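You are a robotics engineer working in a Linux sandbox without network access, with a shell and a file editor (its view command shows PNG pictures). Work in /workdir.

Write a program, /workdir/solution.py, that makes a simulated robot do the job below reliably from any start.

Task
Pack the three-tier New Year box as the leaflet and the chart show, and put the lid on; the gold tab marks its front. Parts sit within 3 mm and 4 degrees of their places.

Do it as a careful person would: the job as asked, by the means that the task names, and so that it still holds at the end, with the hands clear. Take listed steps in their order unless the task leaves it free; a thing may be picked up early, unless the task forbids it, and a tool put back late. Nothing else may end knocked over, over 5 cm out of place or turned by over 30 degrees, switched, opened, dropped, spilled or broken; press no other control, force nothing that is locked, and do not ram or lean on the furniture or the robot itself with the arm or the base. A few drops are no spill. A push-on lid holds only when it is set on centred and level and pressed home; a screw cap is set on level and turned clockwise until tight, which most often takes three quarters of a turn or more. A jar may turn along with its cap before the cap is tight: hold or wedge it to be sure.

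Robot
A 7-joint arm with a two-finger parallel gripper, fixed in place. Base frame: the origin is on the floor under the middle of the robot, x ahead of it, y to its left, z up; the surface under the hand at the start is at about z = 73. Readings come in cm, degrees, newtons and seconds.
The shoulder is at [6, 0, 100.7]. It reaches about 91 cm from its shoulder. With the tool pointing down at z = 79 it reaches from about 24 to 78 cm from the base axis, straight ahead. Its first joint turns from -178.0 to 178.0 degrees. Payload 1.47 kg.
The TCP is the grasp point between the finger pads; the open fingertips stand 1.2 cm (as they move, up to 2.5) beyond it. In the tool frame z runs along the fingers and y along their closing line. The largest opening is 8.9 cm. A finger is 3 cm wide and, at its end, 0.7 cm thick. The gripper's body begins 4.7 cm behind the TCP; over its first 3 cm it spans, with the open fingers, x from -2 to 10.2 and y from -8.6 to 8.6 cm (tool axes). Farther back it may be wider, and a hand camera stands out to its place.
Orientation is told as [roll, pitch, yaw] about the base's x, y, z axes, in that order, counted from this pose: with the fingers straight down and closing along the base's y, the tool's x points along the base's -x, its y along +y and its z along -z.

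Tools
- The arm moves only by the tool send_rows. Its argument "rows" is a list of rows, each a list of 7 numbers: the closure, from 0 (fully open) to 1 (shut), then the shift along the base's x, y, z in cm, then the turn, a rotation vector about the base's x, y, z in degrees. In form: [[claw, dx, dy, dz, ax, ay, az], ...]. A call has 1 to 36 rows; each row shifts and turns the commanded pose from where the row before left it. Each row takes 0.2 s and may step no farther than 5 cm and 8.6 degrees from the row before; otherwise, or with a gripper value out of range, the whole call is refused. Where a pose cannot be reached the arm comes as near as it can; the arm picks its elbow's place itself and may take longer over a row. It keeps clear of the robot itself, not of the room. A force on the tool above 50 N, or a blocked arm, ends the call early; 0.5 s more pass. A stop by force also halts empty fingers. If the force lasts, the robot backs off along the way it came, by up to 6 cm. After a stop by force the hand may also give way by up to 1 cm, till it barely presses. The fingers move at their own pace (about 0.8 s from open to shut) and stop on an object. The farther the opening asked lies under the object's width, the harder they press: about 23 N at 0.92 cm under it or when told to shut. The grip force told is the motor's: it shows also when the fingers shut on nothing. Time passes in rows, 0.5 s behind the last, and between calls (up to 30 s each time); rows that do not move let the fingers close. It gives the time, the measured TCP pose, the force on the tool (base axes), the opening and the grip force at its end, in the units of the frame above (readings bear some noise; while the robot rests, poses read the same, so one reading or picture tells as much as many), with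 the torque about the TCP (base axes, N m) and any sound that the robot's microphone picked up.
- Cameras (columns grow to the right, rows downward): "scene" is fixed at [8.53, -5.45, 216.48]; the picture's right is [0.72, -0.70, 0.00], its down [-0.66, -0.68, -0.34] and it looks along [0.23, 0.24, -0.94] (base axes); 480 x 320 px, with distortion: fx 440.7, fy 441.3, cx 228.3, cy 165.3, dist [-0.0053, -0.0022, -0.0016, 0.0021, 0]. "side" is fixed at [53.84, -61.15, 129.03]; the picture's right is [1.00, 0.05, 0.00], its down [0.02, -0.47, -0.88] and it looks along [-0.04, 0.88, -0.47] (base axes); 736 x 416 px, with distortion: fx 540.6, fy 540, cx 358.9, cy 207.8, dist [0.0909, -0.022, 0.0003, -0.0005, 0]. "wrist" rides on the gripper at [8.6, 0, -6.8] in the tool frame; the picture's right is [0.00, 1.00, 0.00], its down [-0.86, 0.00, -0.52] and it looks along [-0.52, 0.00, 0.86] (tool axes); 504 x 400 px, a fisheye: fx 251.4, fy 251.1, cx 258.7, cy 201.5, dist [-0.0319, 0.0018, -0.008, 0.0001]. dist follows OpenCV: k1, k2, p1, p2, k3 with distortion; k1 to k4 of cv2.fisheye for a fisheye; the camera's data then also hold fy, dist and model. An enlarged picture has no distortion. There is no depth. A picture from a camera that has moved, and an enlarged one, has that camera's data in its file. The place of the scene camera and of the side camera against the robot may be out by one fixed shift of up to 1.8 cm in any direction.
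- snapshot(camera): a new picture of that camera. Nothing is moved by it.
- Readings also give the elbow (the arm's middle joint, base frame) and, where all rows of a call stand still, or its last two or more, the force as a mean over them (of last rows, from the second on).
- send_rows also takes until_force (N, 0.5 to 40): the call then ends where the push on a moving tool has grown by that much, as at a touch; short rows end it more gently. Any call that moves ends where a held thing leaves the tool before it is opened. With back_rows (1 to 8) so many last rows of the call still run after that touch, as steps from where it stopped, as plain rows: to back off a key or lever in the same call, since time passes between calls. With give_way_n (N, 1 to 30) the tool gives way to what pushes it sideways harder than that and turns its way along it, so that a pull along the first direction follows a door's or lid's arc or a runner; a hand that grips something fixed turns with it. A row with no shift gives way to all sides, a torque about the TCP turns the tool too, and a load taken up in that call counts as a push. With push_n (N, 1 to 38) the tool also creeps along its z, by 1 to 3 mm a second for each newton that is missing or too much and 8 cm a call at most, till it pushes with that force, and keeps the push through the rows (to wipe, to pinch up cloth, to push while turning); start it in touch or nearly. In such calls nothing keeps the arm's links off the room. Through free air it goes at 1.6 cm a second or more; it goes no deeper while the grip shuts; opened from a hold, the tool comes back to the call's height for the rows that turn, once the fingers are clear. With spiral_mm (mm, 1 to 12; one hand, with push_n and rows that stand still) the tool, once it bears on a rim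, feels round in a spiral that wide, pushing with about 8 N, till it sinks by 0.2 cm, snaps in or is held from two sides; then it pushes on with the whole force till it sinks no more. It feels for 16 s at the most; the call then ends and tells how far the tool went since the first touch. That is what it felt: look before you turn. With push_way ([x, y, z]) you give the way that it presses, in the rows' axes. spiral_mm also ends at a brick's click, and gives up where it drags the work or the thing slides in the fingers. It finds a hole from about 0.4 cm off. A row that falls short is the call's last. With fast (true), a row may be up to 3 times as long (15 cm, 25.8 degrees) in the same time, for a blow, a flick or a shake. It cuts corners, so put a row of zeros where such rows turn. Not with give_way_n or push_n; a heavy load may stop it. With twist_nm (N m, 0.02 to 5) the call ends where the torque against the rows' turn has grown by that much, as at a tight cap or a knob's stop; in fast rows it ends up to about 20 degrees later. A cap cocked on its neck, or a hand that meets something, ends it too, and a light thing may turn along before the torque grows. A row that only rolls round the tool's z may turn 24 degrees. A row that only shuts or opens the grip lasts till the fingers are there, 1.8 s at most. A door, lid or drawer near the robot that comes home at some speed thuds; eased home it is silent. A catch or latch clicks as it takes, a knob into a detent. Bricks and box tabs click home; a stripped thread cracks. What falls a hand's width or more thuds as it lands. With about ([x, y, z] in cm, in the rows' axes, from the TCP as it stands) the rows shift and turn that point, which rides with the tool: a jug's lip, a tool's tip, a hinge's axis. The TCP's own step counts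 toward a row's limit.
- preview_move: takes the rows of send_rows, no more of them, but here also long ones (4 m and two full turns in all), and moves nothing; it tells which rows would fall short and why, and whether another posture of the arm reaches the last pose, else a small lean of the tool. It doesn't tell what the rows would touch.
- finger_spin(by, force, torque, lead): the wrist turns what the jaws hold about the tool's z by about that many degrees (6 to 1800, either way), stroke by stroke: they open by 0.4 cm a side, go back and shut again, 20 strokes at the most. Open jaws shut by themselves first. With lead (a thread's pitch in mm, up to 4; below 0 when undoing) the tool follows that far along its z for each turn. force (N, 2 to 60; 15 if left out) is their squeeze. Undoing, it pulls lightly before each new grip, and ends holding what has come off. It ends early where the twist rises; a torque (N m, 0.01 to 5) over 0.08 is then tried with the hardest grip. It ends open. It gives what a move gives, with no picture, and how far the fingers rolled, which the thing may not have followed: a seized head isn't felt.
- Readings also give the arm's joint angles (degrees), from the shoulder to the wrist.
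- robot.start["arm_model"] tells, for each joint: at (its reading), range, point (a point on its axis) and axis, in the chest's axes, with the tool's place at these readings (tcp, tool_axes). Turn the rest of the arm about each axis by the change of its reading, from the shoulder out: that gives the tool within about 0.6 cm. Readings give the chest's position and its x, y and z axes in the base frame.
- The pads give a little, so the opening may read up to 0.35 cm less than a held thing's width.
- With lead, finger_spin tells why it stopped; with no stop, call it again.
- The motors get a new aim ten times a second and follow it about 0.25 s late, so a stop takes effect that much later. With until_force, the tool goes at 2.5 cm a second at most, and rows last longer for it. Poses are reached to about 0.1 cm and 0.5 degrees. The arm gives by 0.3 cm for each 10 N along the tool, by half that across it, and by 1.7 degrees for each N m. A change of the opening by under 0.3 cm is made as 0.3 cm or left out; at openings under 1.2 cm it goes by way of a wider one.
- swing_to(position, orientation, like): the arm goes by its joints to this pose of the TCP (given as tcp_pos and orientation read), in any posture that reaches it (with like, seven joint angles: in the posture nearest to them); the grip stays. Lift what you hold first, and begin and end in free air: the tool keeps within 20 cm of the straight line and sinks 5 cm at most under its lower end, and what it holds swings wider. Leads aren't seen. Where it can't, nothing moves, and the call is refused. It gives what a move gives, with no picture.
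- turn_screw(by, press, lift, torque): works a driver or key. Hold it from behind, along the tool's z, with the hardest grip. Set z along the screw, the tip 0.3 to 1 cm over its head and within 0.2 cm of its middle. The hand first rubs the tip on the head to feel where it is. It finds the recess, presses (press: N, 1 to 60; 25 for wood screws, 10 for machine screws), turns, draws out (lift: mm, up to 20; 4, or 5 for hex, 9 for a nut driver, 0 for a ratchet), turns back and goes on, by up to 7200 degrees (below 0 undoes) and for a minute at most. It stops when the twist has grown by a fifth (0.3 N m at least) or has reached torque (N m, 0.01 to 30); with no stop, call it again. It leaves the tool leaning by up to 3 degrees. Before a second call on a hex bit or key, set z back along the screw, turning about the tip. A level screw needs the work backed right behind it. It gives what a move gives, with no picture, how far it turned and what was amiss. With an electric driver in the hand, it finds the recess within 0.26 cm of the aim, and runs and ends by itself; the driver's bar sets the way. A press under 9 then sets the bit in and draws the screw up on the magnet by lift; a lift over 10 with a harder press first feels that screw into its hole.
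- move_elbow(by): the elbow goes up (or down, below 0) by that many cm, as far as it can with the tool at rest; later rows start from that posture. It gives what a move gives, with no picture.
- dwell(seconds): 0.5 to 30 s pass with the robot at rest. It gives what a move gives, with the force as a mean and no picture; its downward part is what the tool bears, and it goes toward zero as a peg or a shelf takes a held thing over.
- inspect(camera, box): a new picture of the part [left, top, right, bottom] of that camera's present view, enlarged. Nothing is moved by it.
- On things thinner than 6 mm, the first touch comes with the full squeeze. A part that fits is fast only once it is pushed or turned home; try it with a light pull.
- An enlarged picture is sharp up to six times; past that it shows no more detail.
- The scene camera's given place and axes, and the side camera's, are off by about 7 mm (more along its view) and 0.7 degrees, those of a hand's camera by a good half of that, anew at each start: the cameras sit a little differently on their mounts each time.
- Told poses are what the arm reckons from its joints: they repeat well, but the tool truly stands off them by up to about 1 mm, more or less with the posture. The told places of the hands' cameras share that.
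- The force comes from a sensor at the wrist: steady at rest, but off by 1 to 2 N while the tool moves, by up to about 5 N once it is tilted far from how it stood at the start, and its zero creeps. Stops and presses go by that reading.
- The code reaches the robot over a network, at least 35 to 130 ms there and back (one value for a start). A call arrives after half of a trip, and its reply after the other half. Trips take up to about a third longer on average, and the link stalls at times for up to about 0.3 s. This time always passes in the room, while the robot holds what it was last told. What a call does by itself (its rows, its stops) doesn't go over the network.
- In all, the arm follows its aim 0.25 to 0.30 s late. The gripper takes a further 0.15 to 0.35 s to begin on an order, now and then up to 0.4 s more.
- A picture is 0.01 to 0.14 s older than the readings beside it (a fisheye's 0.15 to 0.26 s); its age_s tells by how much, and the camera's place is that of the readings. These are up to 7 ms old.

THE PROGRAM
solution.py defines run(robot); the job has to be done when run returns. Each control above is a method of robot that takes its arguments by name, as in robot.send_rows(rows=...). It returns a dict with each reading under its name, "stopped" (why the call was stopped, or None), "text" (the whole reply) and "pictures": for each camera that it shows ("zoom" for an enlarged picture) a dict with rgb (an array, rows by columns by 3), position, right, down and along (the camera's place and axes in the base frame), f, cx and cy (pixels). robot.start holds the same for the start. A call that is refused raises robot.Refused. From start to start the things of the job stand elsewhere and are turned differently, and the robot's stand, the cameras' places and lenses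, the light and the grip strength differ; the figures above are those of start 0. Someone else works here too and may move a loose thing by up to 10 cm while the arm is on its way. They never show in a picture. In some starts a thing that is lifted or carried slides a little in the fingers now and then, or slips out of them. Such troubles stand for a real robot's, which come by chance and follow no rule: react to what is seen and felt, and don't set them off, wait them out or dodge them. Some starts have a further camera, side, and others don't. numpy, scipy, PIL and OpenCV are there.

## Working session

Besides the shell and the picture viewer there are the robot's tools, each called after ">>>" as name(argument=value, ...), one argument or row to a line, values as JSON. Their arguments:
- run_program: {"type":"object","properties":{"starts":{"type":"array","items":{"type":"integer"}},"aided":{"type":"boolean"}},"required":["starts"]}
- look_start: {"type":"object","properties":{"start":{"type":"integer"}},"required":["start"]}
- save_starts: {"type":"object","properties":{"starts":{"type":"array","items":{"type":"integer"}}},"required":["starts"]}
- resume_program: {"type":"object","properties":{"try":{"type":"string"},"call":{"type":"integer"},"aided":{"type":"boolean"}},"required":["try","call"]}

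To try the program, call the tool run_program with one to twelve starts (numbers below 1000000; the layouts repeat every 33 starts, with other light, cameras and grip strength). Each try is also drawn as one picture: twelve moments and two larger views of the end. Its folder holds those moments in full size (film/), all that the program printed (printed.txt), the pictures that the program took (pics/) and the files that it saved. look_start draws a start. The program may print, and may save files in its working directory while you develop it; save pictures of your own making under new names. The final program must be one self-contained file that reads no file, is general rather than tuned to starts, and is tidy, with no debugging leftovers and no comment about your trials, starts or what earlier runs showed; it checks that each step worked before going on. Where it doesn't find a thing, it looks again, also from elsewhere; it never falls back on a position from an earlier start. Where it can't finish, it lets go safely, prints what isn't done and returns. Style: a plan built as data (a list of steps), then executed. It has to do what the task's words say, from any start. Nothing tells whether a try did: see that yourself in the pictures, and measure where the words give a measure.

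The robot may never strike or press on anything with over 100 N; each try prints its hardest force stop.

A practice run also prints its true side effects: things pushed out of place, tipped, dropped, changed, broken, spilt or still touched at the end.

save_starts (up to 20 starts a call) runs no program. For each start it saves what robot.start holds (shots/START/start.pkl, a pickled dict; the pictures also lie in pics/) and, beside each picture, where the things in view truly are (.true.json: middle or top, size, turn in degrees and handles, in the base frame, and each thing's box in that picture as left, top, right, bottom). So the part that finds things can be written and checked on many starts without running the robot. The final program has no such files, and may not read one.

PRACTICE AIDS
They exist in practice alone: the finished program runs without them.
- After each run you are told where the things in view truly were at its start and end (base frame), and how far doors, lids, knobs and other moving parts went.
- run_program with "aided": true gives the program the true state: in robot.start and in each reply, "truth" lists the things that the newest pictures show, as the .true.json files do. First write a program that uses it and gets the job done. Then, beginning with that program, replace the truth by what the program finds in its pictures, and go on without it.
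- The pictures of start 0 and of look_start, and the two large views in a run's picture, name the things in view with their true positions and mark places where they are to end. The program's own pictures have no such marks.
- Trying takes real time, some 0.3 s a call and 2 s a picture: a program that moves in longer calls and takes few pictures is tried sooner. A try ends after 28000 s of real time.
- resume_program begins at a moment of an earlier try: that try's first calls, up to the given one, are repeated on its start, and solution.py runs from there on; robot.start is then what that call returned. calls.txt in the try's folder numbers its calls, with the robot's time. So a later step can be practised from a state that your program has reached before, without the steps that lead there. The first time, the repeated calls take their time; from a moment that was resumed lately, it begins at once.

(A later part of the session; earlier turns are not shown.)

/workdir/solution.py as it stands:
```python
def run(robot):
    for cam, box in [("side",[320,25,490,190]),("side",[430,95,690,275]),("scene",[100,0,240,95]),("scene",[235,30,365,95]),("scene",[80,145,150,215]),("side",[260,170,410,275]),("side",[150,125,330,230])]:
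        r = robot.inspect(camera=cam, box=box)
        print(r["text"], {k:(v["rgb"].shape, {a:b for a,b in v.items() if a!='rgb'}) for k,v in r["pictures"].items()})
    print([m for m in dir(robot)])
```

View /workdir/view/a.png

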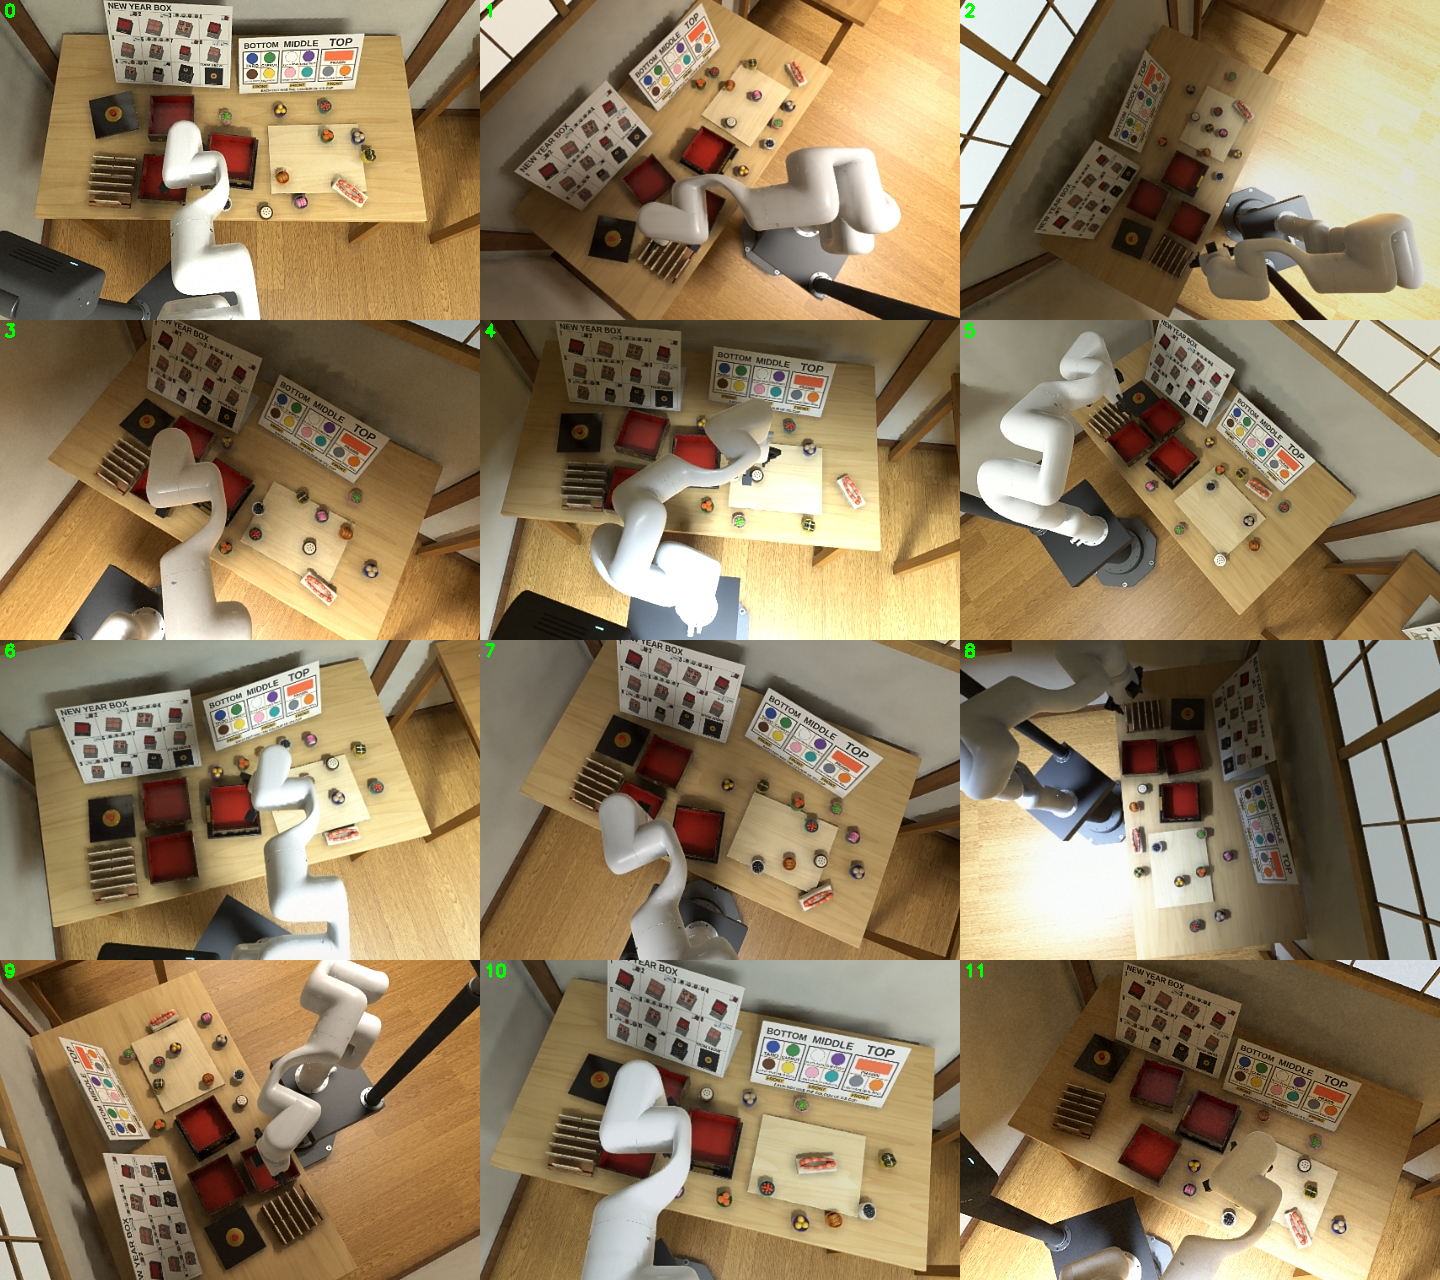

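View /workdir/view/b.png

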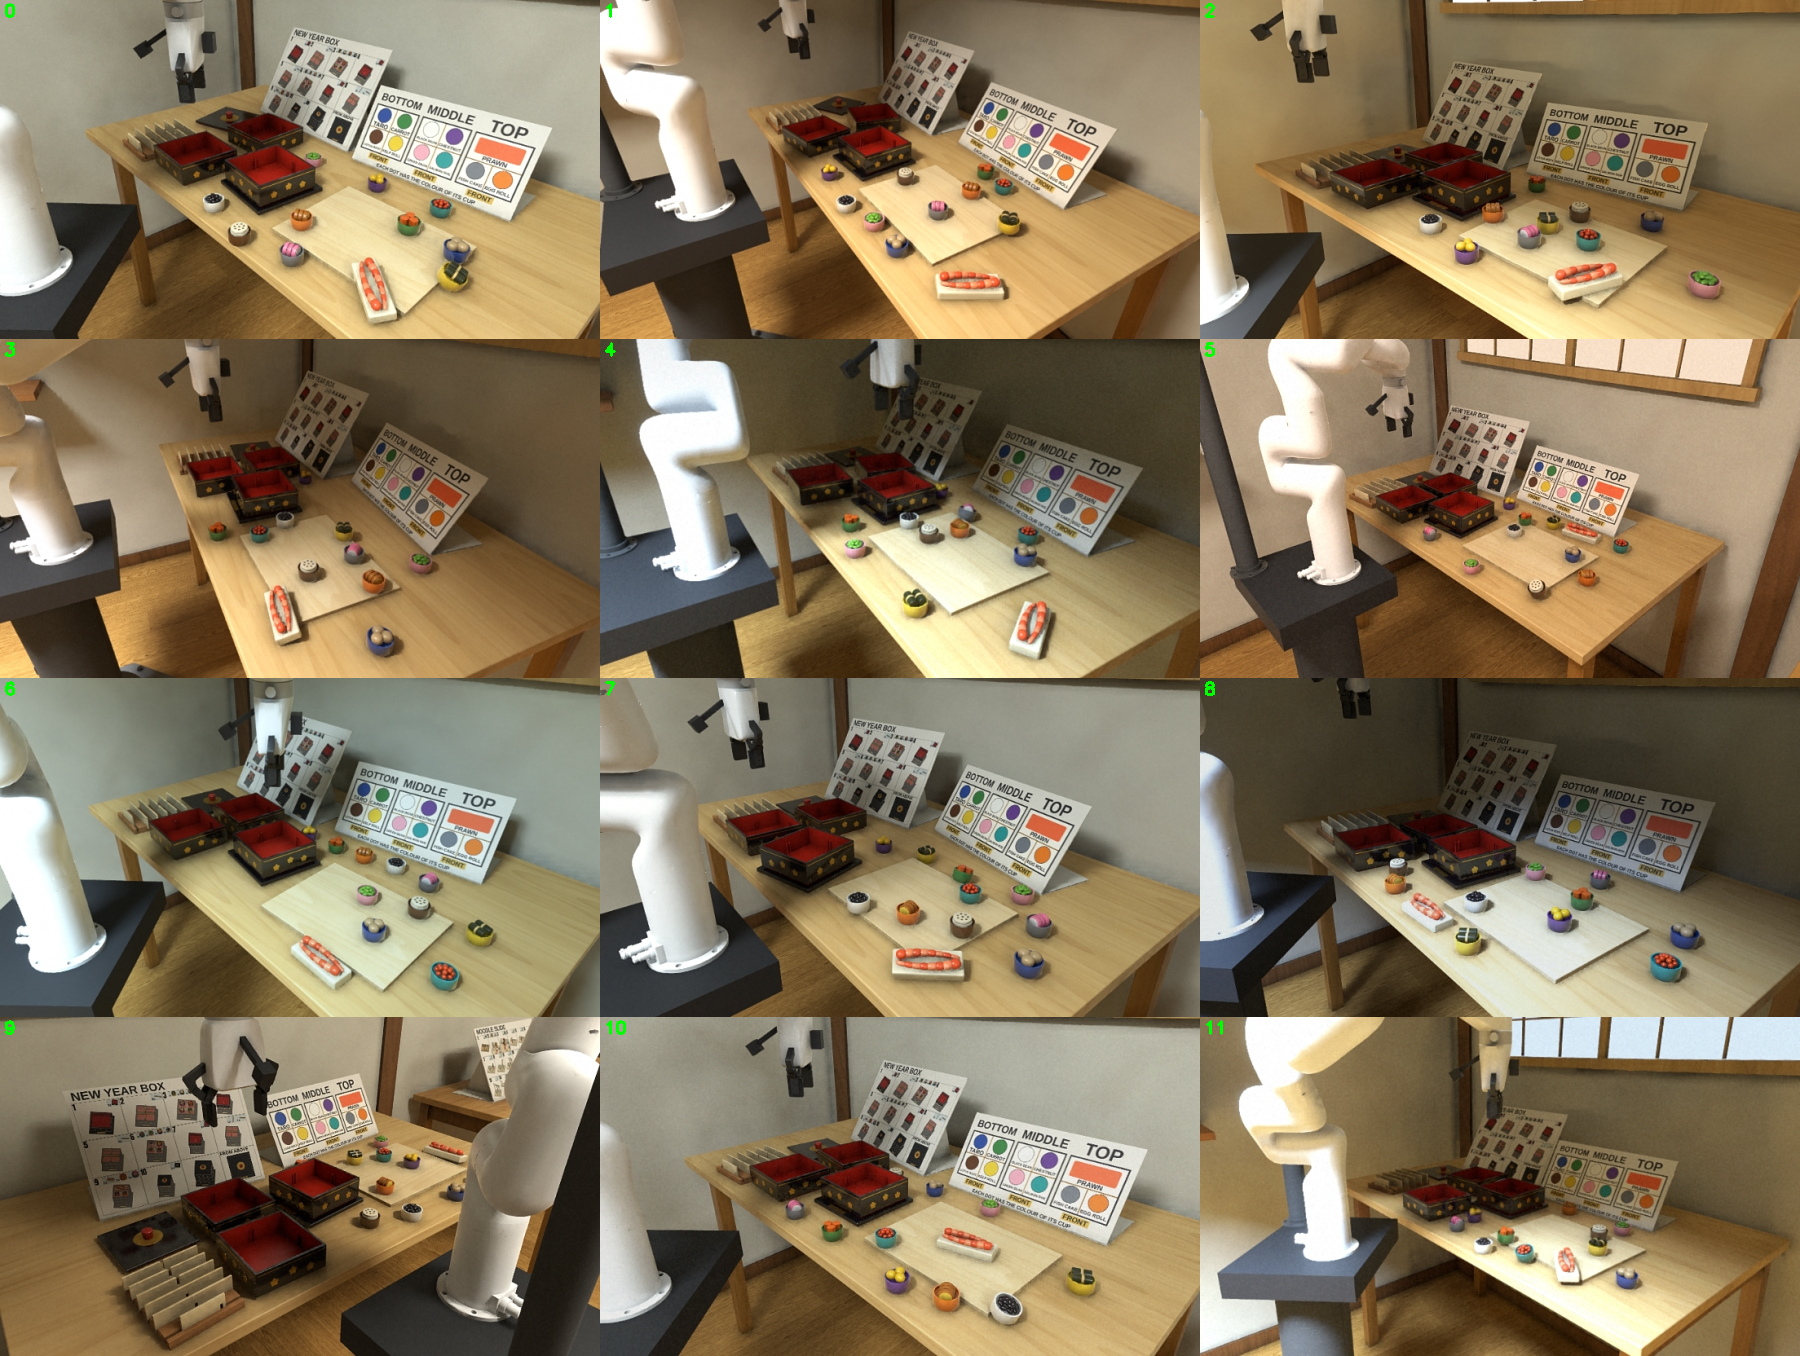

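```bash
cd /workdir; cat > dev/truth.py <<'EOF'
import json,glob,pickle,numpy as np
def truth(s):
    out={}
    for c in ['scene','side','wrist']:
        try: d=json.load(open(f'/workdir/shots/{s}/pics/000_{c}.true.json'))
        except FileNotFoundError: continue
        for t in d['things']:
            out[(t['name'],tuple(t['centre']))]=t
    return list(out.values())
EOF
python3 -c "
import sys; sys.path.insert(0,'dev')
from truth import *
for s in range(23):
    T=truth(s)
    st=pickle.load(open(f'shots/{s}/start.pkl','rb'))
    print(s,'tcp',st['tcp_pos'],st['orientation'],'chest',st['chest position'],list(st['pictures']), 'scene', st['pictures']['scene']['position'], st['pictures']['scene']['f'],st['pictures']['scene']['rgb'].shape, 'wrist',st['pictures']['wrist']['f'],st['pictures']['wrist']['rgb'].shape)
    print('    ',' | '.join(f\"{t['name'].replace('lacquer ','').replace(' divider','').replace(' cup','').replace('footed bottom tier','B')} {t['centre'][0]:.0f},{t['centre'][1]:.0f},{t['centre'][2]} y{t['yaw']:.0f}\"+(f\" t{t['tilt']}\" if t['tilt'] else '') for t in T))
"
```

```text
0 tcp [29.08, 30.48, 98.04] [-0.1, 0.0, 0.1] chest [0.01, 0.01, 100.7] ['scene', 'wrist', 'side'] scene [  8.53  -5.45 216.48] 440.7 (320, 480, 3) wrist 251.4 (400, 504, 3)
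     B 45,32,76.5 y129 | tier 25,42,75.9 y-49 | tier 42,58,75.9 y-44 | lid 28,74,74.6 y-29 | long 17,60,75.6 y-49 | long 15,58,75.6 y-49 | long 13,56,75.6 y-49 | long 11,54,75.6 y-49 t180 | long 8,52,75.6 y-49 t180 | short 6,50,75.6 y-49 t180 | taro 82,7,75.8 y-40 | carrot 75,15,75.8 y-50 | lotus root 41,11,74.8 y72 | kelp roll 80,0,75.4 y147 t21 | black bean 33,23,74.8 y-164 | chestnut 71,33,74.8 y170
1 tcp [42.92, 31.76, 99.88] [0.0, 0.0, 0.0] chest [-0.01, -0.02, 100.7] ['scene', 'wrist', 'side'] scene [ 30.56  29.08 190.28] 293.8 (320, 480, 3) wrist 251.4 (400, 504, 3)
     B 51,1,76.5 y-86 | tier 42,21,75.9 y-80 | tier 64,24,75.9 y167 | lid 62,49,74.6 y116 | long 49,42,75.6 y-90 | long 46,42,75.6 y-90 | long 43,42,75.6 y-90 | long 40,42,75.6 y-90 t180 | long 37,42,75.6 y-90 t180 | short 34,42,75.6 y-90 t180 | taro 36,-37,74.8 y2 | carrot 73,-23,74.8 y3 | lotus root 52,-16,75.8 y16 | kelp roll 60,-44,75.8 y40 | black bean 34,-17,74.8 y35 | chestnut 36,-2,74.8 y79
2 tcp [12.78, 39.04, 103.35] [0.1, -0.1, 0.0] chest [-0.02, -0.01, 100.68] ['scene', 'wrist', 'side'] scene [ 37.95  39.5  189.86] 231.6 (320, 480, 3) wrist 251.4 (400, 504, 3)
     B 44,40,76.5 y-45 | tier 22,45,75.9 y-45 | tier 38,60,75.9 y-44 | lid 22,74,74.6 y-39 | long 14,63,75.6 y-48 | long 12,61,75.6 y-48 | long 10,59,75.6 y-48 | long 7,57,75.6 y-48 t180 | long 5,55,75.6 y-48 t180 | short 3,53,75.6 y-48 t180 | taro 84,24,74.8 y-25 | carrot 63,45,74.8 y20 | lotus root 70,26,75.8 y138 | kelp roll 62,21,75.8 y-179 | black bean 38,24,74.8 y-123 | chestnut 46,12,74.8 y-163
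3 tcp [45.0, 5.32, 101.1] [0.0, 0.0, 0.0] chest [0.0, -0.01, 100.71] ['scene', 'wrist', 'side'] scene [ 25.19 -18.24 183.66] 323.7 (320, 480, 3) wrist 251.4 (400, 504, 3)
     B 56,2,76.5 y-94 | tier 47,21,75.9 y-90 | tier 66,22,75.9 y-88 | lid 67,42,74.6 y-97 | long 54,38,75.6 y-94 | long 51,38,75.6 y-94 | long 48,38,75.6 y-94 | long 45,39,75.6 y-94 t180 | long 42,39,75.6 y-94 t180 | short 40,39,75.6 y-94 t180 | taro 58,-54,74.8 y-161 | carrot 40,-9,74.8 y60 | lotus root 54,-33,75.8 y126 | kelp roll 68,-24,75.8 y64 | black bean 57,-12,75.8 y-77 | chestnut 74,10,74.8 y92
4 tcp [44.98, -10.75, 104.27] [0.1, 0.0, 0.0] chest [0.0, 0.01, 100.7] ['scene', 'wrist', 'side'] scene [ -2.91  -4.38 219.67] 440.7 (320, 480, 3) wrist 251.4 (400, 504, 3)
     B 55,6,76.5 y-88 | tier 41,26,75.9 y-5 | tier 63,26,75.9 y-11 | lid 63,49,74.6 y-84 | long 50,43,75.6 y-88 | long 47,43,75.6 y-88 | long 44,43,75.6 y-88 | long 41,43,75.6 y-88 t180 | long 38,43,75.6 y-88 t180 | short 35,43,75.6 y-88 t180 | taro 63,-34,75.8 y-42 | carrot 39,0,74.8 y-22 | lotus root 51,-16,75.8 y82 | kelp roll 35,-34,74.8 y-100 | black bean 51,-8,75.8 y-6 | chestnut 70,5,74.8 y109
5 tcp [44.83, 25.94, 100.79] [0.0, 0.0, 0.0] chest [0.0, 0.01, 100.7] ['scene', 'wrist', 'side'] scene [ 27.47 -38.61 185.97] 264.0 (320, 480, 3) wrist 251.4 (400, 504, 3)
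     B 51,2,76.5 y-84 | tier 42,21,75.9 y-90 | tier 61,21,75.9 y-88 | lid 60,39,74.6 y-90 | long 49,40,75.6 y-84 | long 46,39,75.6 y-84 | long 43,39,75.6 y-84 | long 40,39,75.6 y-84 t180 | long 37,38,75.6 y-84 t180 | short 34,38,75.6 y-84 t180 | taro 58,-40,75.8 y-110 | carrot 64,-15,75.8 y78 | lotus root 38,-44,75.4 y-41 t20 | kelp roll 70,-22,74.8 y177 | black bean 56,-18,75.8 y-149 | chestnut 70,-2,74.8 y-176
6 tcp [42.85, 24.5, 100.76] [-0.1, 0.1, 0.1] chest [0.0, 0.0, 100.7] ['scene', 'wrist', 'side'] scene [  3.45  11.5  219.04] 440.7 (320, 480, 3) wrist 251.4 (400, 504, 3)
     B 41,34,76.5 y-144 | tier 17,43,75.9 y-49 | tier 32,55,75.9 y-51 | lid 18,69,74.6 y-51 | long 8,62,75.6 y-50 | long 6,60,75.6 y-50 | long 3,58,75.6 y-50 | long 1,56,75.6 y-50 t180 | long -1,54,75.6 y-50 t180 | short -4,52,75.6 y-50 t180 | taro 64,6,75.8 y21 | carrot 58,40,74.8 y-177 | lotus root 74,13,75.8 y-41 | kelp roll 84,7,74.8 y-58 | black bean 72,31,74.8 y-142 | chestnut 50,46,74.8 y-27
7 tcp [30.57, 27.28, 98.84] [0.1, 0.0, 0.0] chest [-0.01, 0.01, 100.7] ['scene', 'wrist', 'side'] scene [ 25.49   6.14 188.12] 329.3 (320, 480, 3) wrist 251.4 (400, 504, 3)
     B 38,16,76.5 y105 | tier 36,38,75.9 y-91 | tier 56,36,75.9 y-90 | lid 58,55,74.6 y91 | long 46,55,75.6 y-91 | long 43,55,75.6 y-91 | long 40,55,75.6 y-91 | long 37,55,75.6 y-91 t180 | long 34,55,75.6 y-91 t180 | short 31,56,75.6 y-91 t180 | taro 48,-40,74.8 y83 | carrot 62,-12,75.4 y-67 t20 | lotus root 46,-26,75.8 y8 | kelp roll 63,1,74.8 y178 | black bean 36,-8,75.8 y-38 | chestnut 58,12,74.8 y165
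8 tcp [15.93, 45.6, 108.58] [0.0, 0.0, 0.1] chest [-0.01, 0.0, 100.71] ['scene', 'wrist', 'side'] scene [ 59.48  22.18 189.43] 261.5 (320, 480, 3) wrist 251.4 (400, 504, 3)
     B 46,32,76.5 y-49 | tier 20,37,75.9 y-49 | tier 35,49,75.9 y-130 | lid 23,67,74.6 y37 | long 13,59,75.6 y-45 | long 11,57,75.6 y-45 | long 9,55,75.6 y-45 | long 7,53,75.6 y-45 t180 | long 5,50,75.6 y-45 t180 | short 2,48,75.6 y-45 t180 | taro 89,5,74.8 y-91 | carrot 72,14,75.8 y-45 | lotus root 30,27,74.8 y133 | kelp roll 52,-2,74.8 y-178 | black bean 51,11,75.8 y31 | chestnut 67,6,75.8 y-107
9 tcp [40.7, 25.28, 103.34] [0.0, 0.0, -0.1] chest [-0.01, 0.03, 100.73] ['scene', 'wrist', 'side'] scene [ 60.67  41.48 214.01] 399.5 (320, 480, 3) wrist 251.4 (400, 504, 3)
     B 50,1,76.5 y-175 | tier 36,23,75.9 y-92 | tier 55,21,75.9 y-88 | lid 57,39,74.6 y-86 | long 44,41,75.6 y-86 | long 41,41,75.6 y-86 | long 38,41,75.6 y-86 | long 35,41,75.6 y-86 t180 | long 32,40,75.6 y-86 t180 | short 29,40,75.6 y-86 t180 | taro 30,-29,74.8 y-135 | carrot 65,-8,74.8 y-92 | lotus root 34,-3,74.8 y34 | kelp roll 59,-22,75.8 y70 | black bean 30,-13,74.8 y-8 | chestnut 47,-33,75.8 y33
10 tcp [28.81, 38.15, 102.31] [0.0, 0.0, 0.0] chest [-0.01, 0.01, 100.69] ['scene', 'wrist', 'side'] scene [ 23.66   9.95 183.83] 378.5 (320, 480, 3) wrist 251.4 (400, 504, 3)
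     B 42,38,76.5 y-44 | tier 21,48,75.9 y-46 | tier 37,60,75.9 y-53 | lid 23,75,74.6 y-51 | long 13,64,75.6 y-42 | long 11,62,75.6 y-42 | long 9,60,75.6 y-42 | long 7,57,75.6 y-42 t180 | long 5,55,75.6 y-42 t180 | short 2,53,75.6 y-42 t180 | taro 60,44,74.8 y123 | carrot 37,21,74.8 y-89 | lotus root 50,52,74.8 y-167 | kelp roll 84,6,74.8 y-16 | black bean 69,-3,75.3 y2 t17 | chestnut 51,4,74.8 y-178
11 tcp [45.47, 8.61, 108.05] [0.0, 0.0, -0.1] chest [-0.0, 0.0, 100.7] ['scene', 'wrist', 'side'] scene [ 24.41 -11.92 218.3 ] 440.7 (320, 480, 3) wrist 251.4 (400, 504, 3)
     B 49,38,76.5 y-133 | tier 26,32,75.9 y132 | tier 36,56,75.9 y-37 | lid 20,75,74.6 y134 | long 12,63,75.6 y-36 | long 10,60,75.6 y-36 | long 8,58,75.6 y-36 | long 6,56,75.6 y-36 t180 | long 4,53,75.6 y-36 t180 | short 2,51,75.6 y-36 t180 | taro 76,-10,74.8 y41 | carrot 49,8,75.8 y117 | lotus root 73,12,75.8 y-86 | kelp roll 71,4,75.8 y-133 | black bean 43,4,74.8 y130 | chestnut 39,24,74.8 y8
12 tcp [43.87, 19.07, 101.29] [-0.3, -0.1, 0.4] chest [-0.01, 0.01, 100.69] ['scene', 'wrist', 'side'] scene [ 19.25 -12.14 190.78] 361.2 (320, 480, 3) wrist 251.4 (400, 504, 3)
     B 41,11,76.5 y-97 | tier 42,34,75.9 y88 | tier 61,31,75.9 y174 | lid 62,53,74.6 y-92 | long 50,54,75.6 y-89 | long 47,54,75.6 y-89 | long 44,54,75.6 y-89 | long 41,54,75.6 y-89 t180 | long 38,54,75.6 y-89 t180 | short 35,54,75.6 y-89 t180 | taro 69,-27,74.8 y-3 | carrot 69,2,74.8 y93 | lotus root 56,12,74.8 y-89 | kelp roll 34,-25,74.8 y30 | black bean 57,-22,75.8 y58 | chestnut 59,-7,75.8 y65
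13 tcp [11.26, 43.77, 107.11] [0.1, -0.1, 0.0] chest [-0.01, 0.0, 100.69] ['scene', 'wrist', 'side'] scene [  1.71  20.44 183.04] 375.7 (320, 480, 3) wrist 251.4 (400, 504, 3)
     B 45,39,76.5 y-42 | tier 20,46,75.9 y-38 | tier 36,59,75.9 y-47 | lid 20,75,74.6 y-37 | long 12,64,75.6 y-45 | long 10,62,75.6 y-45 | long 8,60,75.6 y-45 | long 6,58,75.6 y-45 t180 | long 3,56,75.6 y-45 t180 | short 1,54,75.6 y-45 t180 | taro 64,-6,75.5 y-127 t25 | carrot 70,20,75.8 y-68 | lotus root 34,27,74.8 y-104 | kelp roll 78,14,75.8 y64 | black bean 80,3,74.8 y-64 | chestnut 43,15,75.4 y-50 t21
14 tcp [32.32, -36.39, 107.1] [0.0, 0.0, 0.0] chest [0.01, 0.0, 100.7] ['scene', 'wrist', 'side'] scene [ 18.69   5.3  186.89] 377.5 (320, 480, 3) wrist 251.4 (400, 504, 3)
     B 52,-4,76.5 y-92 | tier 35,17,75.9 y-91 | tier 56,18,75.9 y-76 | lid 58,41,74.6 y167 | long 44,38,75.6 y-87 | long 41,38,75.6 y-87 | long 38,38,75.6 y-87 | long 35,37,75.6 y-87 t180 | long 32,37,75.6 y-87 t180 | short 29,37,75.6 y-87 t180 | taro 50,-29,75.8 y14 | carrot 68,-18,74.8 y-72 | lotus root 36,-21,75.8 y99 | kelp roll 66,-45,74.8 y51 | black bean 33,-5,74.8 y-59 | chestnut 28,-16,74.8 y164
15 tcp [45.04, 28.66, 100.37] [0.0, 0.1, 0.0] chest [-0.01, 0.01, 100.7] ['scene', 'wrist', 'side'] scene [ 28.47  35.87 187.59] 305.8 (320, 480, 3) wrist 251.4 (400, 504, 3)
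     B 55,11,76.5 y-93 | tier 42,30,75.9 y-89 | tier 62,32,75.9 y-78 | lid 64,53,74.6 y-2 | long 51,55,75.6 y-79 | long 48,55,75.6 y-79 | long 45,54,75.6 y-79 | long 42,54,75.6 y-79 t180 | long 39,53,75.6 y-79 t180 | short 36,53,75.6 y-79 t180 | taro 46,-8,75.8 y78 | carrot 56,-10,75.8 y142 | lotus root 35,14,74.8 y96 | kelp roll 37,-18,74.8 y61 | black bean 69,5,74.8 y-112 | chestnut 31,-6,74.8 y-138
16 tcp [38.86, 19.61, 106.97] [0.1, -0.1, 0.0] chest [-0.0, -0.01, 100.7] ['scene', 'wrist', 'side'] scene [ 37.9   43.29 192.92] 256.0 (320, 480, 3) wrist 251.4 (400, 504, 3)
     B 48,41,76.5 y44 | tier 22,44,75.9 y-47 | tier 36,57,75.9 y-52 | lid 18,76,74.6 y44 | long 12,67,75.6 y-44 | long 10,64,75.6 y-44 | long 8,62,75.6 y-44 | long 6,60,75.6 y-44 t180 | long 4,58,75.6 y-44 t180 | short 2,56,75.6 y-44 t180 | taro 51,3,74.8 y133 | carrot 40,27,74.8 y51 | lotus root 32,30,74.8 y129 | kelp roll 56,14,75.8 y11 | black bean 64,28,75.8 y170 | chestnut 59,-2,74.8 y-73
17 tcp [52.69, 3.62, 101.75] [0.0, 0.0, -0.1] chest [0.01, 0.01, 100.71] ['scene', 'wrist', 'side'] scene [ 18.58   3.46 222.86] 440.7 (320, 480, 3) wrist 251.4 (400, 504, 3)
     B 59,5,76.5 y-89 | tier 47,26,75.9 y168 | tier 66,26,75.9 y-90 | lid 68,44,74.6 y-180 | long 55,49,75.6 y-82 | long 52,48,75.6 y-82 | long 49,48,75.6 y-82 | long 46,48,75.6 y-82 t180 | long 43,47,75.6 y-82 t180 | short 40,47,75.6 y-82 t180 | taro 49,-8,75.8 y110 | carrot 60,-35,75.8 y-27 | lotus root 40,-9,74.8 y156 | kelp roll 77,-17,74.8 y-151 | black bean 60,-28,75.8 y86 | chestnut 42,5,74.8 y-48
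18 tcp [46.69, 26.05, 101.3] [-0.2, -0.1, 0.3] chest [0.01, -0.02, 100.69] ['scene', 'wrist', 'side'] scene [ 30.83  21.65 222.78] 440.7 (320, 480, 3) wrist 251.4 (400, 504, 3)
     B 41,35,76.5 y-45 | tier 17,41,75.9 y-52 | tier 31,55,75.9 y135 | lid 19,67,74.6 y-45 | long 8,62,75.6 y-37 | long 6,59,75.6 y-37 | long 4,57,75.6 y-37 | long 2,55,75.6 y-37 t180 | long 0,52,75.6 y-37 t180 | short -2,50,75.6 y-37 t180 | taro 44,19,75.8 y64 | carrot 39,11,74.8 y-34 | lotus root 52,12,75.8 y85 | kelp roll 76,22,74.8 y-19 | black bean 53,45,74.8 y-116 | chestnut 32,20,74.8 y-31
19 tcp [45.12, 10.2, 104.48] [-0.1, 0.0, 0.0] chest [0.01, 0.02, 100.68] ['scene', 'wrist', 'side'] scene [ 26.3   -7.88 186.75] 350.5 (320, 480, 3) wrist 251.4 (400, 504, 3)
     B 51,1,76.5 y-178 | tier 40,20,75.9 y-91 | tier 64,24,75.9 y94 | lid 62,51,74.6 y-178 | long 49,42,75.6 y-84 | long 46,42,75.6 y-84 | long 44,41,75.6 y-84 | long 40,41,75.6 y-84 t180 | long 38,41,75.6 y-84 t180 | short 34,40,75.6 y-84 t180 | taro 76,-20,74.8 y103 | carrot 46,-31,75.8 y-170 | lotus root 61,-33,75.8 y132 | kelp roll 60,-15,75.8 y78 | black bean 53,-23,75.8 y-43 | chestnut 68,-21,74.8 y-84
20 tcp [45.36, -9.17, 108.27] [0.0, 0.1, 0.0] chest [-0.01, 0.01, 100.7] ['scene', 'wrist', 'side'] scene [ 54.21  -8.91 197.15] 333.4 (320, 480, 3) wrist 251.4 (400, 504, 3)
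     B 50,-11,76.5 y-88 | tier 36,10,75.9 y-81 | tier 57,10,75.9 y-80 | lid 61,36,74.6 y-177 | long 48,28,75.6 y-90 | long 45,28,75.6 y-90 | long 42,28,75.6 y-90 | long 39,28,75.6 y-90 t180 | long 36,28,75.6 y-90 t180 | short 33,28,75.6 y-90 t180 | taro 42,-25,75.8 y160 | carrot 67,-61,74.8 y-1 | lotus root 31,-12,74.8 y-56 | kelp roll 30,-37,74.8 y108 | black bean 52,-50,75.8 y69 | chestnut 55,-41,75.8 y169
21 tcp [41.02, -21.47, 105.66] [0.0, 0.0, -0.1] chest [-0.01, -0.0, 100.7] ['scene', 'wrist', 'side'] scene [ 22.82  16.04 188.58] 405.1 (320, 480, 3) wrist 251.4 (400, 504, 3)
     B 57,13,76.5 y-89 | tier 43,31,75.9 y-93 | tier 62,31,75.9 y-89 | lid 60,53,74.6 y-93 | long 48,51,75.6 y-95 | long 45,52,75.6 y-95 | long 42,52,75.6 y-95 | long 39,52,75.6 y-95 t180 | long 36,52,75.6 y-95 t180 | short 33,53,75.6 y-95 t180 | taro 61,-17,75.8 y159 | carrot 72,-10,74.8 y-174 | lotus root 37,11,74.8 y72 | kelp roll 57,-44,74.8 y-19 | black bean 36,-1,74.8 y95 | chestnut 34,-22,74.8 y-130
22 tcp [43.65, 0.37, 101.14] [0.0, -0.1, 0.1] chest [0.01, 0.01, 100.71] ['scene', 'wrist', 'side'] scene [ 23.38  12.56 190.67] 371.1 (320, 480, 3) wrist 251.4 (400, 504, 3)
     B 39,34,76.5 y-46 | tier 19,41,75.9 y-45 | tier 33,56,75.9 y-44 | lid 18,69,74.6 y-34 | long 11,58,75.6 y-48 | long 9,56,75.6 y-48 | long 7,54,75.6 y-48 | long 5,52,75.6 y-48 t180 | long 2,50,75.6 y-48 t180 | short 0,48,75.6 y-48 t180 | taro 72,27,74.8 y21 | carrot 59,40,74.8 y-123 | lotus root 70,-9,74.8 y50 | kelp roll 79,15,75.5 y-100 t24 | black bean 28,24,74.8 y29 | chestnut 78,-1,74.8 y-118
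```

```bash
cd /workdir; cat > dev/lib0.py <<'EOF'
import math, time, pickle, os
import numpy as np, cv2
from scipy.spatial.transform import Rotation as Rot
R0 = np.diag([-1.0, 1.0, -1.0])
def ori_to_R(o): return Rot.from_euler("xyz", o, degrees=True).as_matrix() @ R0
def Rz(d): return Rot.from_euler("z", d, degrees=True).as_matrix()
def down(yaw): return Rz(yaw) @ R0
class Arm:
    def __init__(s, robot):
        s.r = robot; s.last = robot.start; s.claw = 0.0
        s.p = np.array(s.last["tcp_pos"], float); s.R = ori_to_R(s.last["orientation"])
    def take(s, r):
        s.last = r; s.p = np.array(r["tcp_pos"], float); s.R = ori_to_R(r["orientation"]); return r
    def go(s, p=None, R=None, claw=None, step=4.0, rstep=8.0, turn=None, **kw):
        if claw is not None: s.claw = claw
        d = (np.array(p, float) - s.p) if p is not None else np.zeros(3)
        w = np.degrees(Rot.from_matrix(R @ s.R.T).as_rotvec()) if R is not None else np.zeros(3)
        if turn is not None: w = np.array([0, 0, turn], float)
        n = max(1, math.ceil(np.linalg.norm(d) / step), math.ceil(np.linalg.norm(w) / rstep))
        rows = [[s.claw, *(d / n), *(w / n)]] * n
        t = time.time()
        for i in range(0, n, 36):
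            r = s.take(s.r.send_rows(rows=[list(map(float, x)) for x in rows[i:i + 36]], **kw))
            if r["stopped"]: break
        print("go", None if p is None else np.round(p, 2), "->", r["tcp_pos"], r["orientation"], "F", r["contact_force"], "M", r["moment"], "gap", r["finger_gap"], r["grasp_force"], "q", r["joint angles"], r["stopped"], "t", r["time"], "real %.1f" % (time.time() - t), list(r.get("pictures", {})))
        return r
EOF
cat dev/lib0.py > solution.py; cat >> solution.py <<'EOF'
def run(robot):
    print(os.getcwd(), os.listdir("."), os.cpu_count())
    a = Arm(robot)
    r = a.go([40, 30, 100], down(39))
    print(r["text"]); print(r.keys())
    t=time.time(); r = robot.snapshot(camera="wrist"); print(r["text"], r.keys(), time.time()-t)
    t=time.time(); r = robot.inspect(camera="wrist", box=[150,100,360,300]); print(r["text"], r.keys(), time.time()-t, {k:v for k,v in r["pictures"]["zoom"].items() if k!="rgb"})
    r = robot.preview_move(rows=[[0,45,-30,-20,0,0,0]]); print(r["text"], r.keys())
    r = robot.preview_move(rows=[[0,0,0,0,0,0,170]]); print(r["text"], r.keys())
    r = robot.preview_move(rows=[[0,0,0,0,0,0,-170]]); print(r["text"], r.keys())
    print(robot.start.get("truth"))
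EOF
python3 - <<'EOF'
import pickle, numpy as np, sys
sys.path.insert(0,'/workdir/dev')
from lib0 import *
for s in range(0,23,2):
    st=pickle.load(open(f'/workdir/shots/{s}/start.pkl','rb'))
    w=st['pictures']['wrist']; R=ori_to_R(st['orientation'])
    print(s, np.round(R.T@(w['position']-st['tcp_pos']),2), np.round(R.T@w['along'],3), w['f'],w['fy'],w['cx'],w['cy'],w['dist'], st['joint angles'])
EOF
```

```text
0 [ 8.69 -0.1  -6.76] [-0.517  0.001  0.856] 251.4 251.1 258.7 201.5 [-0.0319  0.0018 -0.008   0.0001] [52.8, -17.2, 0.0, 132.3, 0.0, 65.0, -127.2]
2 [ 8.52 -0.03 -6.71] [-0.517  0.     0.856] 251.4 251.1 258.7 201.5 [-0.0319  0.0018 -0.008   0.0001] [79.7, -16.0, 0.3, 122.5, 0.0, 73.4, -99.9]
4 [ 8.55 -0.01 -6.74] [-0.515 -0.001  0.857] 251.4 251.1 258.7 201.5 [-0.0319  0.0018 -0.008   0.0001] [-99.4, -43.7, 60.8, 116.8, 37.1, 88.6, 131.8]
6 [ 8.71 -0.1  -6.74] [-0.517  0.001  0.856] 251.4 251.1 258.7 201.5 [-0.0319  0.0018 -0.008   0.0001] [33.6, -6.4, 0.0, 117.2, 0.0, 69.3, -146.5]
8 [ 8.76  0.07 -6.74] [-0.518 -0.001  0.855] 251.4 251.1 258.7 201.5 [-0.0319  0.0018 -0.008   0.0001] [76.7, -2.3, 1.0, 100.0, 0.0, 82.3, -102.4]
10 [ 8.73  0.1  -6.73] [-0.516  0.     0.856] 251.4 251.1 258.7 201.5 [-0.0319  0.0018 -0.008   0.0001] [58.4, -6.5, 0.7, 114.8, 0.1, 71.7, -121.0]
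12 [ 8.73 -0.05 -6.72] [-0.516 -0.001  0.857] 251.4 251.1 258.7 201.5 [-0.0319  0.0018 -0.008   0.0001] [68.6, -13.2, -38.2, 120.1, -8.9, 70.6, -146.2]
14 [ 8.69  0.09 -6.72] [-0.517 -0.     0.856] 251.4 251.1 258.7 201.5 [-0.0319  0.0018 -0.008   0.0001] [-53.6, -5.9, -0.5, 106.4, -0.1, 79.5, 125.9]
16 [ 8.68  0.11 -6.71] [-0.515 -0.     0.857] 251.4 251.1 258.7 201.5 [-0.0319  0.0018 -0.008   0.0001] [57.0, -20.5, -21.7, 118.9, -7.5, 80.2, -142.1]
18 [ 8.56 -0.02 -6.72] [-0.517 -0.001  0.856] 251.4 251.1 258.7 201.5 [-0.0319  0.0018 -0.008   0.0001] [28.5, 1.1, 4.2, 108.1, -0.3, 70.8, -147.5]
20 [ 8.63  0.11 -6.7 ] [-0.518 -0.     0.856] 251.4 251.1 258.7 201.5 [-0.0319  0.0018 -0.008   0.0001] [-99.3, -43.3, 58.7, 110.2, 36.0, 94.8, 134.3]
22 [ 8.67 -0.12 -6.72] [-0.52  -0.001  0.854] 251.4 251.1 258.7 201.5 [-0.0319  0.0018 -0.008   0.0001] [80.0, -49.3, -57.9, 126.2, -40.1, 86.6, -143.3]
```

>>> run_program(
  starts=[0],
  aided=true,
)

```text
start 0: the program ran to its end; ended at 2 s after 6 calls; force stops 0; side effects: none; picture: runs/005_start0/film.png
truly, at the start (base frame, cm): footed bottom tier middle [45.3, 32.3, 76.5], turned 129.0 degrees; lacquer tier middle [24.7, 42.2, 75.9], turned -49.0 degrees; lacquer tier middle [41.5, 57.5, 75.9], turned -44.0 degrees; lacquer lid middle [28.1, 74.2, 74.6], turned -29.0 degrees; long divider middle [17.4, 59.7, 75.6], turned -49.0 degrees; long divider middle [15.2, 57.7, 75.6], turned -49.0 degrees; long divider middle [12.9, 55.7, 75.6], turned -49.0 degrees; long divider middle [10.7, 53.7, 75.6], turned -49.0 degrees; long divider middle [8.4, 51.7, 75.6], turned -49.0 degrees; short divider middle [6.0, 49.9, 75.6], turned -49.0 degrees; taro cup middle [82.1, 7.2, 75.8], turned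 -40.0 degrees; carrot cup middle [74.9, 15.1, 75.8], turned -50.0 degrees; lotus root cup middle [40.8, 11.1, 74.8], turned 72.0 degrees; kelp roll cup middle [79.7, 0.5, 75.4], turned 147.0 degrees; black bean cup middle [33.3, 22.6, 74.8], turned -164.0 degrees; chestnut cup middle [71.0, 33.3, 74.8], turned 170.0 degrees
truly, at the end (base frame, cm): footed bottom tier middle [45.3, 32.3, 76.5], turned 129.0 degrees; lacquer tier middle [24.7, 42.2, 75.9], turned -49.0 degrees; lacquer tier middle [41.5, 57.5, 75.9], turned -44.0 degrees; lacquer lid middle [28.1, 74.2, 74.6], turned -29.0 degrees; long divider middle [17.4, 59.7, 75.6], turned -49.0 degrees; long divider middle [15.2, 57.7, 75.6], turned -49.0 degrees; long divider middle [12.9, 55.7, 75.6], turned -49.0 degrees; long divider middle [10.7, 53.7, 75.6], turned -49.0 degrees; long divider middle [8.4, 51.7, 75.6], turned -49.0 degrees; short divider middle [6.0, 49.9, 75.6], turned -49.0 degrees; taro cup middle [82.1, 7.2, 75.8], turned -40.0 degrees; carrot cup middle [74.9, 15.1, 75.8], turned -50.0 degrees; lotus root cup middle [40.8, 11.1, 74.8], turned 72.0 degrees; kelp roll cup middle [79.7, 0.5, 75.4], turned 147.0 degrees; black bean cup middle [33.3, 22.6, 74.8], turned -164.0 degrees; chestnut cup middle [71.0, 33.3, 74.8], turned 170.0 degrees
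would fall short: row 1 (row 1: joint 1, 7 at its end (1 is at the shoulder); short by 0.0 cm and 116.0 degrees; another posture of the arm reaches the last pose) dict_keys(['stopped', 'text', 'would fall short', 'truth', 'pictures'])
every row is in reach dict_keys(['stopped', 'text', 'every row is in reach', 'truth', 'pictures'])
[{'name': 'footed bottom tier', 'centre': [45.3, 32.3, 76.5], 'size': [17.6, 18.4, 7.0], 'yaw': 129.0, 'tilt': 0, 'foot_top_z': [73.0, 80.0]}, {'name': 'lacquer tier', 'centre': [24.7, 42.2, 75.9], 'size': [15.6, 15.6, 5.8], 'yaw': -49.0, 'tilt': 0, 'foot_top_z': [73.0, 78.8]}, {'name': 'lacquer tier', 'centre': [41.5, 57.5, 75.9], 'size': [15.6, 15.6, 5.8], 'yaw': -44.0, 'tilt': 0, 'foot_top_z': [73.0, 78.8]}, {'name': 'lacquer lid', 'centre': [28.1, 74.2, 74.6], 'size': [15.6, 15.6, 3.2], 'yaw': -29.0, 'tilt': 0, 'foot_top_z': [73.0, 76.2]}, {'name': 'long divider', 'centre': [17.4, 59.7, 75.6], 'size': [14.4, 0.4, 3.6], 'yaw': -49.0, 'tilt': 0, 'foot_top_z': [73.8, 77.4]}, {'name': 'long divider', 'centre': [15.2, 57.7, 75.6], 'size': [14.4, 0.4, 3.6], 'yaw': -49.0, 'tilt': 0, 'foot_top_z': [73.8, 77.4]}, {'name': 'long divider', 'centre': [12.9, 55.7, 75.6], 'size': [14.4, 0.4, 3.6], 'yaw': -49.0, 'tilt': 0, 'foot_top_z': [73.8, 77.4]}, {'name': 'long divider', 'centre': [10.7, 53.7, 75.6], 'size': [14.4, 0.4, 3.6], 'yaw': -49.0, 'tilt': 180, 'foot_top_z': [73.8, 77.4]}, {'name': 'long divider', 'centre': [8.4, 51.7, 75.6], 'size': [14.4, 0.4, 3.6], 'yaw': -49.0, 'tilt': 180, 'foot_top_z': [73.8, 77.4]}, {'name': 'short divider', 'centre': [6.0, 49.9, 75.6], 'size': [8.0, 0.4, 3.6], 'yaw': -49.0, 'tilt': 180, 'foot_top_z': [73.8, 77.4]}, {'name': 'taro cup', 'centre': [82.1, 7.2, 75.8], 'size': [4.6, 4.6, 3.7], 'yaw': -40.0, 'tilt': 0, 'foot_top_z':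 [74.0, 77.7]}, {'name': 'carrot cup', 'centre': [74.9, 15.1, 75.8], 'size': [4.6, 4.6, 3.7], 'yaw': -50.0, 'tilt': 0, 'foot_top_z': [74.0, 77.7]}, {'name': 'lotus root cup', 'centre': [40.8, 11.1, 74.8], 'size': [4.6, 4.6, 3.7], 'yaw': 72.0, 'tilt': 0, 'foot_top_z': [73.0, 76.7]}, {'name': 'kelp roll cup', 'centre': [79.7, 0.5, 75.4], 'size': [4.6, 4.6, 3.7], 'yaw': 147.0, 'tilt': 21, 'foot_top_z': [72.7, 78.1]}, {'name': 'black bean cup', 'centre': [33.3, 22.6, 74.8], 'size': [4.6, 4.6, 3.7], 'yaw': -164.0, 'tilt': 0, 'foot_top_z': [73.0, 76.7]}, {'name': 'chestnut cup', 'centre': [71.0, 33.3, 74.8], 'size': [4.6, 4.6, 3.7], 'yaw': 170.0, 'tilt': 0, 'foot_top_z': [73.0, 76.7]}]
```

```bash
cd /workdir; cut -c1-900 runs/005_start0/printed.txt | head -40; ls runs/005_start0 runs/005_start0/pics
```

```text
/workdir/runs/005_start0 ['.link', 'solution.py', 'printed.txt', 'pics'] 2
go [ 40  30 100] -> [39.97, 29.96, 99.96] [0.2, 0.2, 39.2] F [-0.1, -0.1, 0.1] M [0.01, -0.02, 0.0] gap 8.88 0.0 q [73.9, -5.0, -31.5, 116.2, -2.6, 68.2, -175.8] None t 1.8 real 1.0 []
time: 1.8
tcp_pos: [39.97, 29.96, 99.96]
orientation: [0.2, 0.2, 39.2]
contact_force: [-0.1, -0.1, 0.1]
moment: [0.01, -0.02, 0.0]
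finger_gap: 8.88
grasp_force: 0.0
joint angles: [73.9, -5.0, -31.5, 116.2, -2.6, 68.2, -175.8]
elbow: [9.19, 1.11, 130.31]
joints allow a turn about the tool's z of: [350.0, 0.0]
chest position: [0.01, 0.01, 100.7]
chest axes: [[1.0, 0.0, 0.0], [0.0, 1.0, 0.0], [0.0, 0.0, 1.0]]
dict_keys(['stopped', 'text', 'time', 'tcp_pos', 'orientation', 'contact_force', 'moment', 'finger_gap', 'grasp_force', 'joint angles', 'elbow', "joints allow a turn about the tool's z of", 'chest position', 'chest axes', 'truth', 'pictures'])
taken dict_keys(['stopped', 'text', 'taken', 'truth', 'pictures']) 0.5767078399658203
2.09 times; it has an f, cx and cy of its own dict_keys(['stopped', 'text', '2.09 times; it has an f, cx and cy of its own', 'truth', 'pictures']) 0.5079400539398193 {'position': array([ 33.22,  24.37, 106.71]), 'right': array([-0.6325,  0.7745,  0.0036]), 'down': array([0.665 , 0.5406, 0.5153]), 'along': array([ 0.3972,  0.3284, -0.857 ]), 'f': 525.8, 'cx': 262.1, 'cy': 256.0, 'age_s': 0.184}
would fall short: row 1 (row 1: joint 7 at its end (1 is at the shoulder); short by 21.5 cm and 0.0 degrees; no clear posture reaches the last pose from here; it does with the tool turned by [-3.0, -30.0, 0.0] degrees about the base axes) dict_keys(['stopped', 'text', 'would fall short', 'truth', 'pictures'])
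would fall short: row 1 (row 1: joint 1, 7 at its end (1 is at the shoulder); short by 0.0 cm and 116.0 degrees; another posture of the arm reaches the last pose) dict_keys(['stopped', 'text', 'would fall short', 'truth', 'pictures'])
every row is in reach dict_keys(['stopped', 'text', 'every row is in reach', 'truth', 'pictures'])
[{'name': 'footed bottom tier', 'centre': [45.3, 32.3, 76.5], 'size': [17.6, 18.4, 7.0], 'yaw': 129.0, 'tilt': 0, 'foot_top_z': [73.0, 80.0]}, {'name': 'lacquer tier', 'centre': [24.7, 42.2, 75.9], 'size': [15.6, 15.6, 5.8], 'yaw': -49.0, 'tilt': 0, 'foot_top_z': [73.0, 78.8]}, {'name': 'lacquer tier', 'centre': [41.5, 57.5, 75.9], 'size': [15.6, 15.6, 5.8], 'yaw': -44.0, 'tilt': 0, 'foot_top_z': [73.0, 78.8]}, {'name': 'lacquer lid', 'centre': [28.1, 74.2, 74.6], 'size': [15.6, 15.6, 3.2], 'yaw': -29.0, 'tilt': 0, 'foot_top_z': [73.0, 76.2]}, {'name': 'long divider', 'centre': [17.4, 59.7, 75.6], 'size': [14.4, 0.4, 3.6], 'yaw': -49.0, 'tilt': 0, 'foot_top_z': [73.8, 77.4]}, {'name': 'long divider', 'centre': [15.2, 57.7, 75.6], 'size': [14.4, 0.4, 3.6], 'yaw': -49.0, 'tilt': 0, 'foot_top_z': [73.8, 77.4]}, {'name': 'long divider', 'centre': [12.9, 55.7, 75.6], 'size': [14.4, 0.4, 3.6],
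runs/005_start0:
calls.txt
film
film.png
pics
printed.txt
solution.py

runs/005_start0/pics:
000_scene.json
000_scene.png
000_side.json
000_side.png
000_wrist.json
000_wrist.png
002_wrist.json
002_wrist.png
003_zoom.json
003_zoom.png
```

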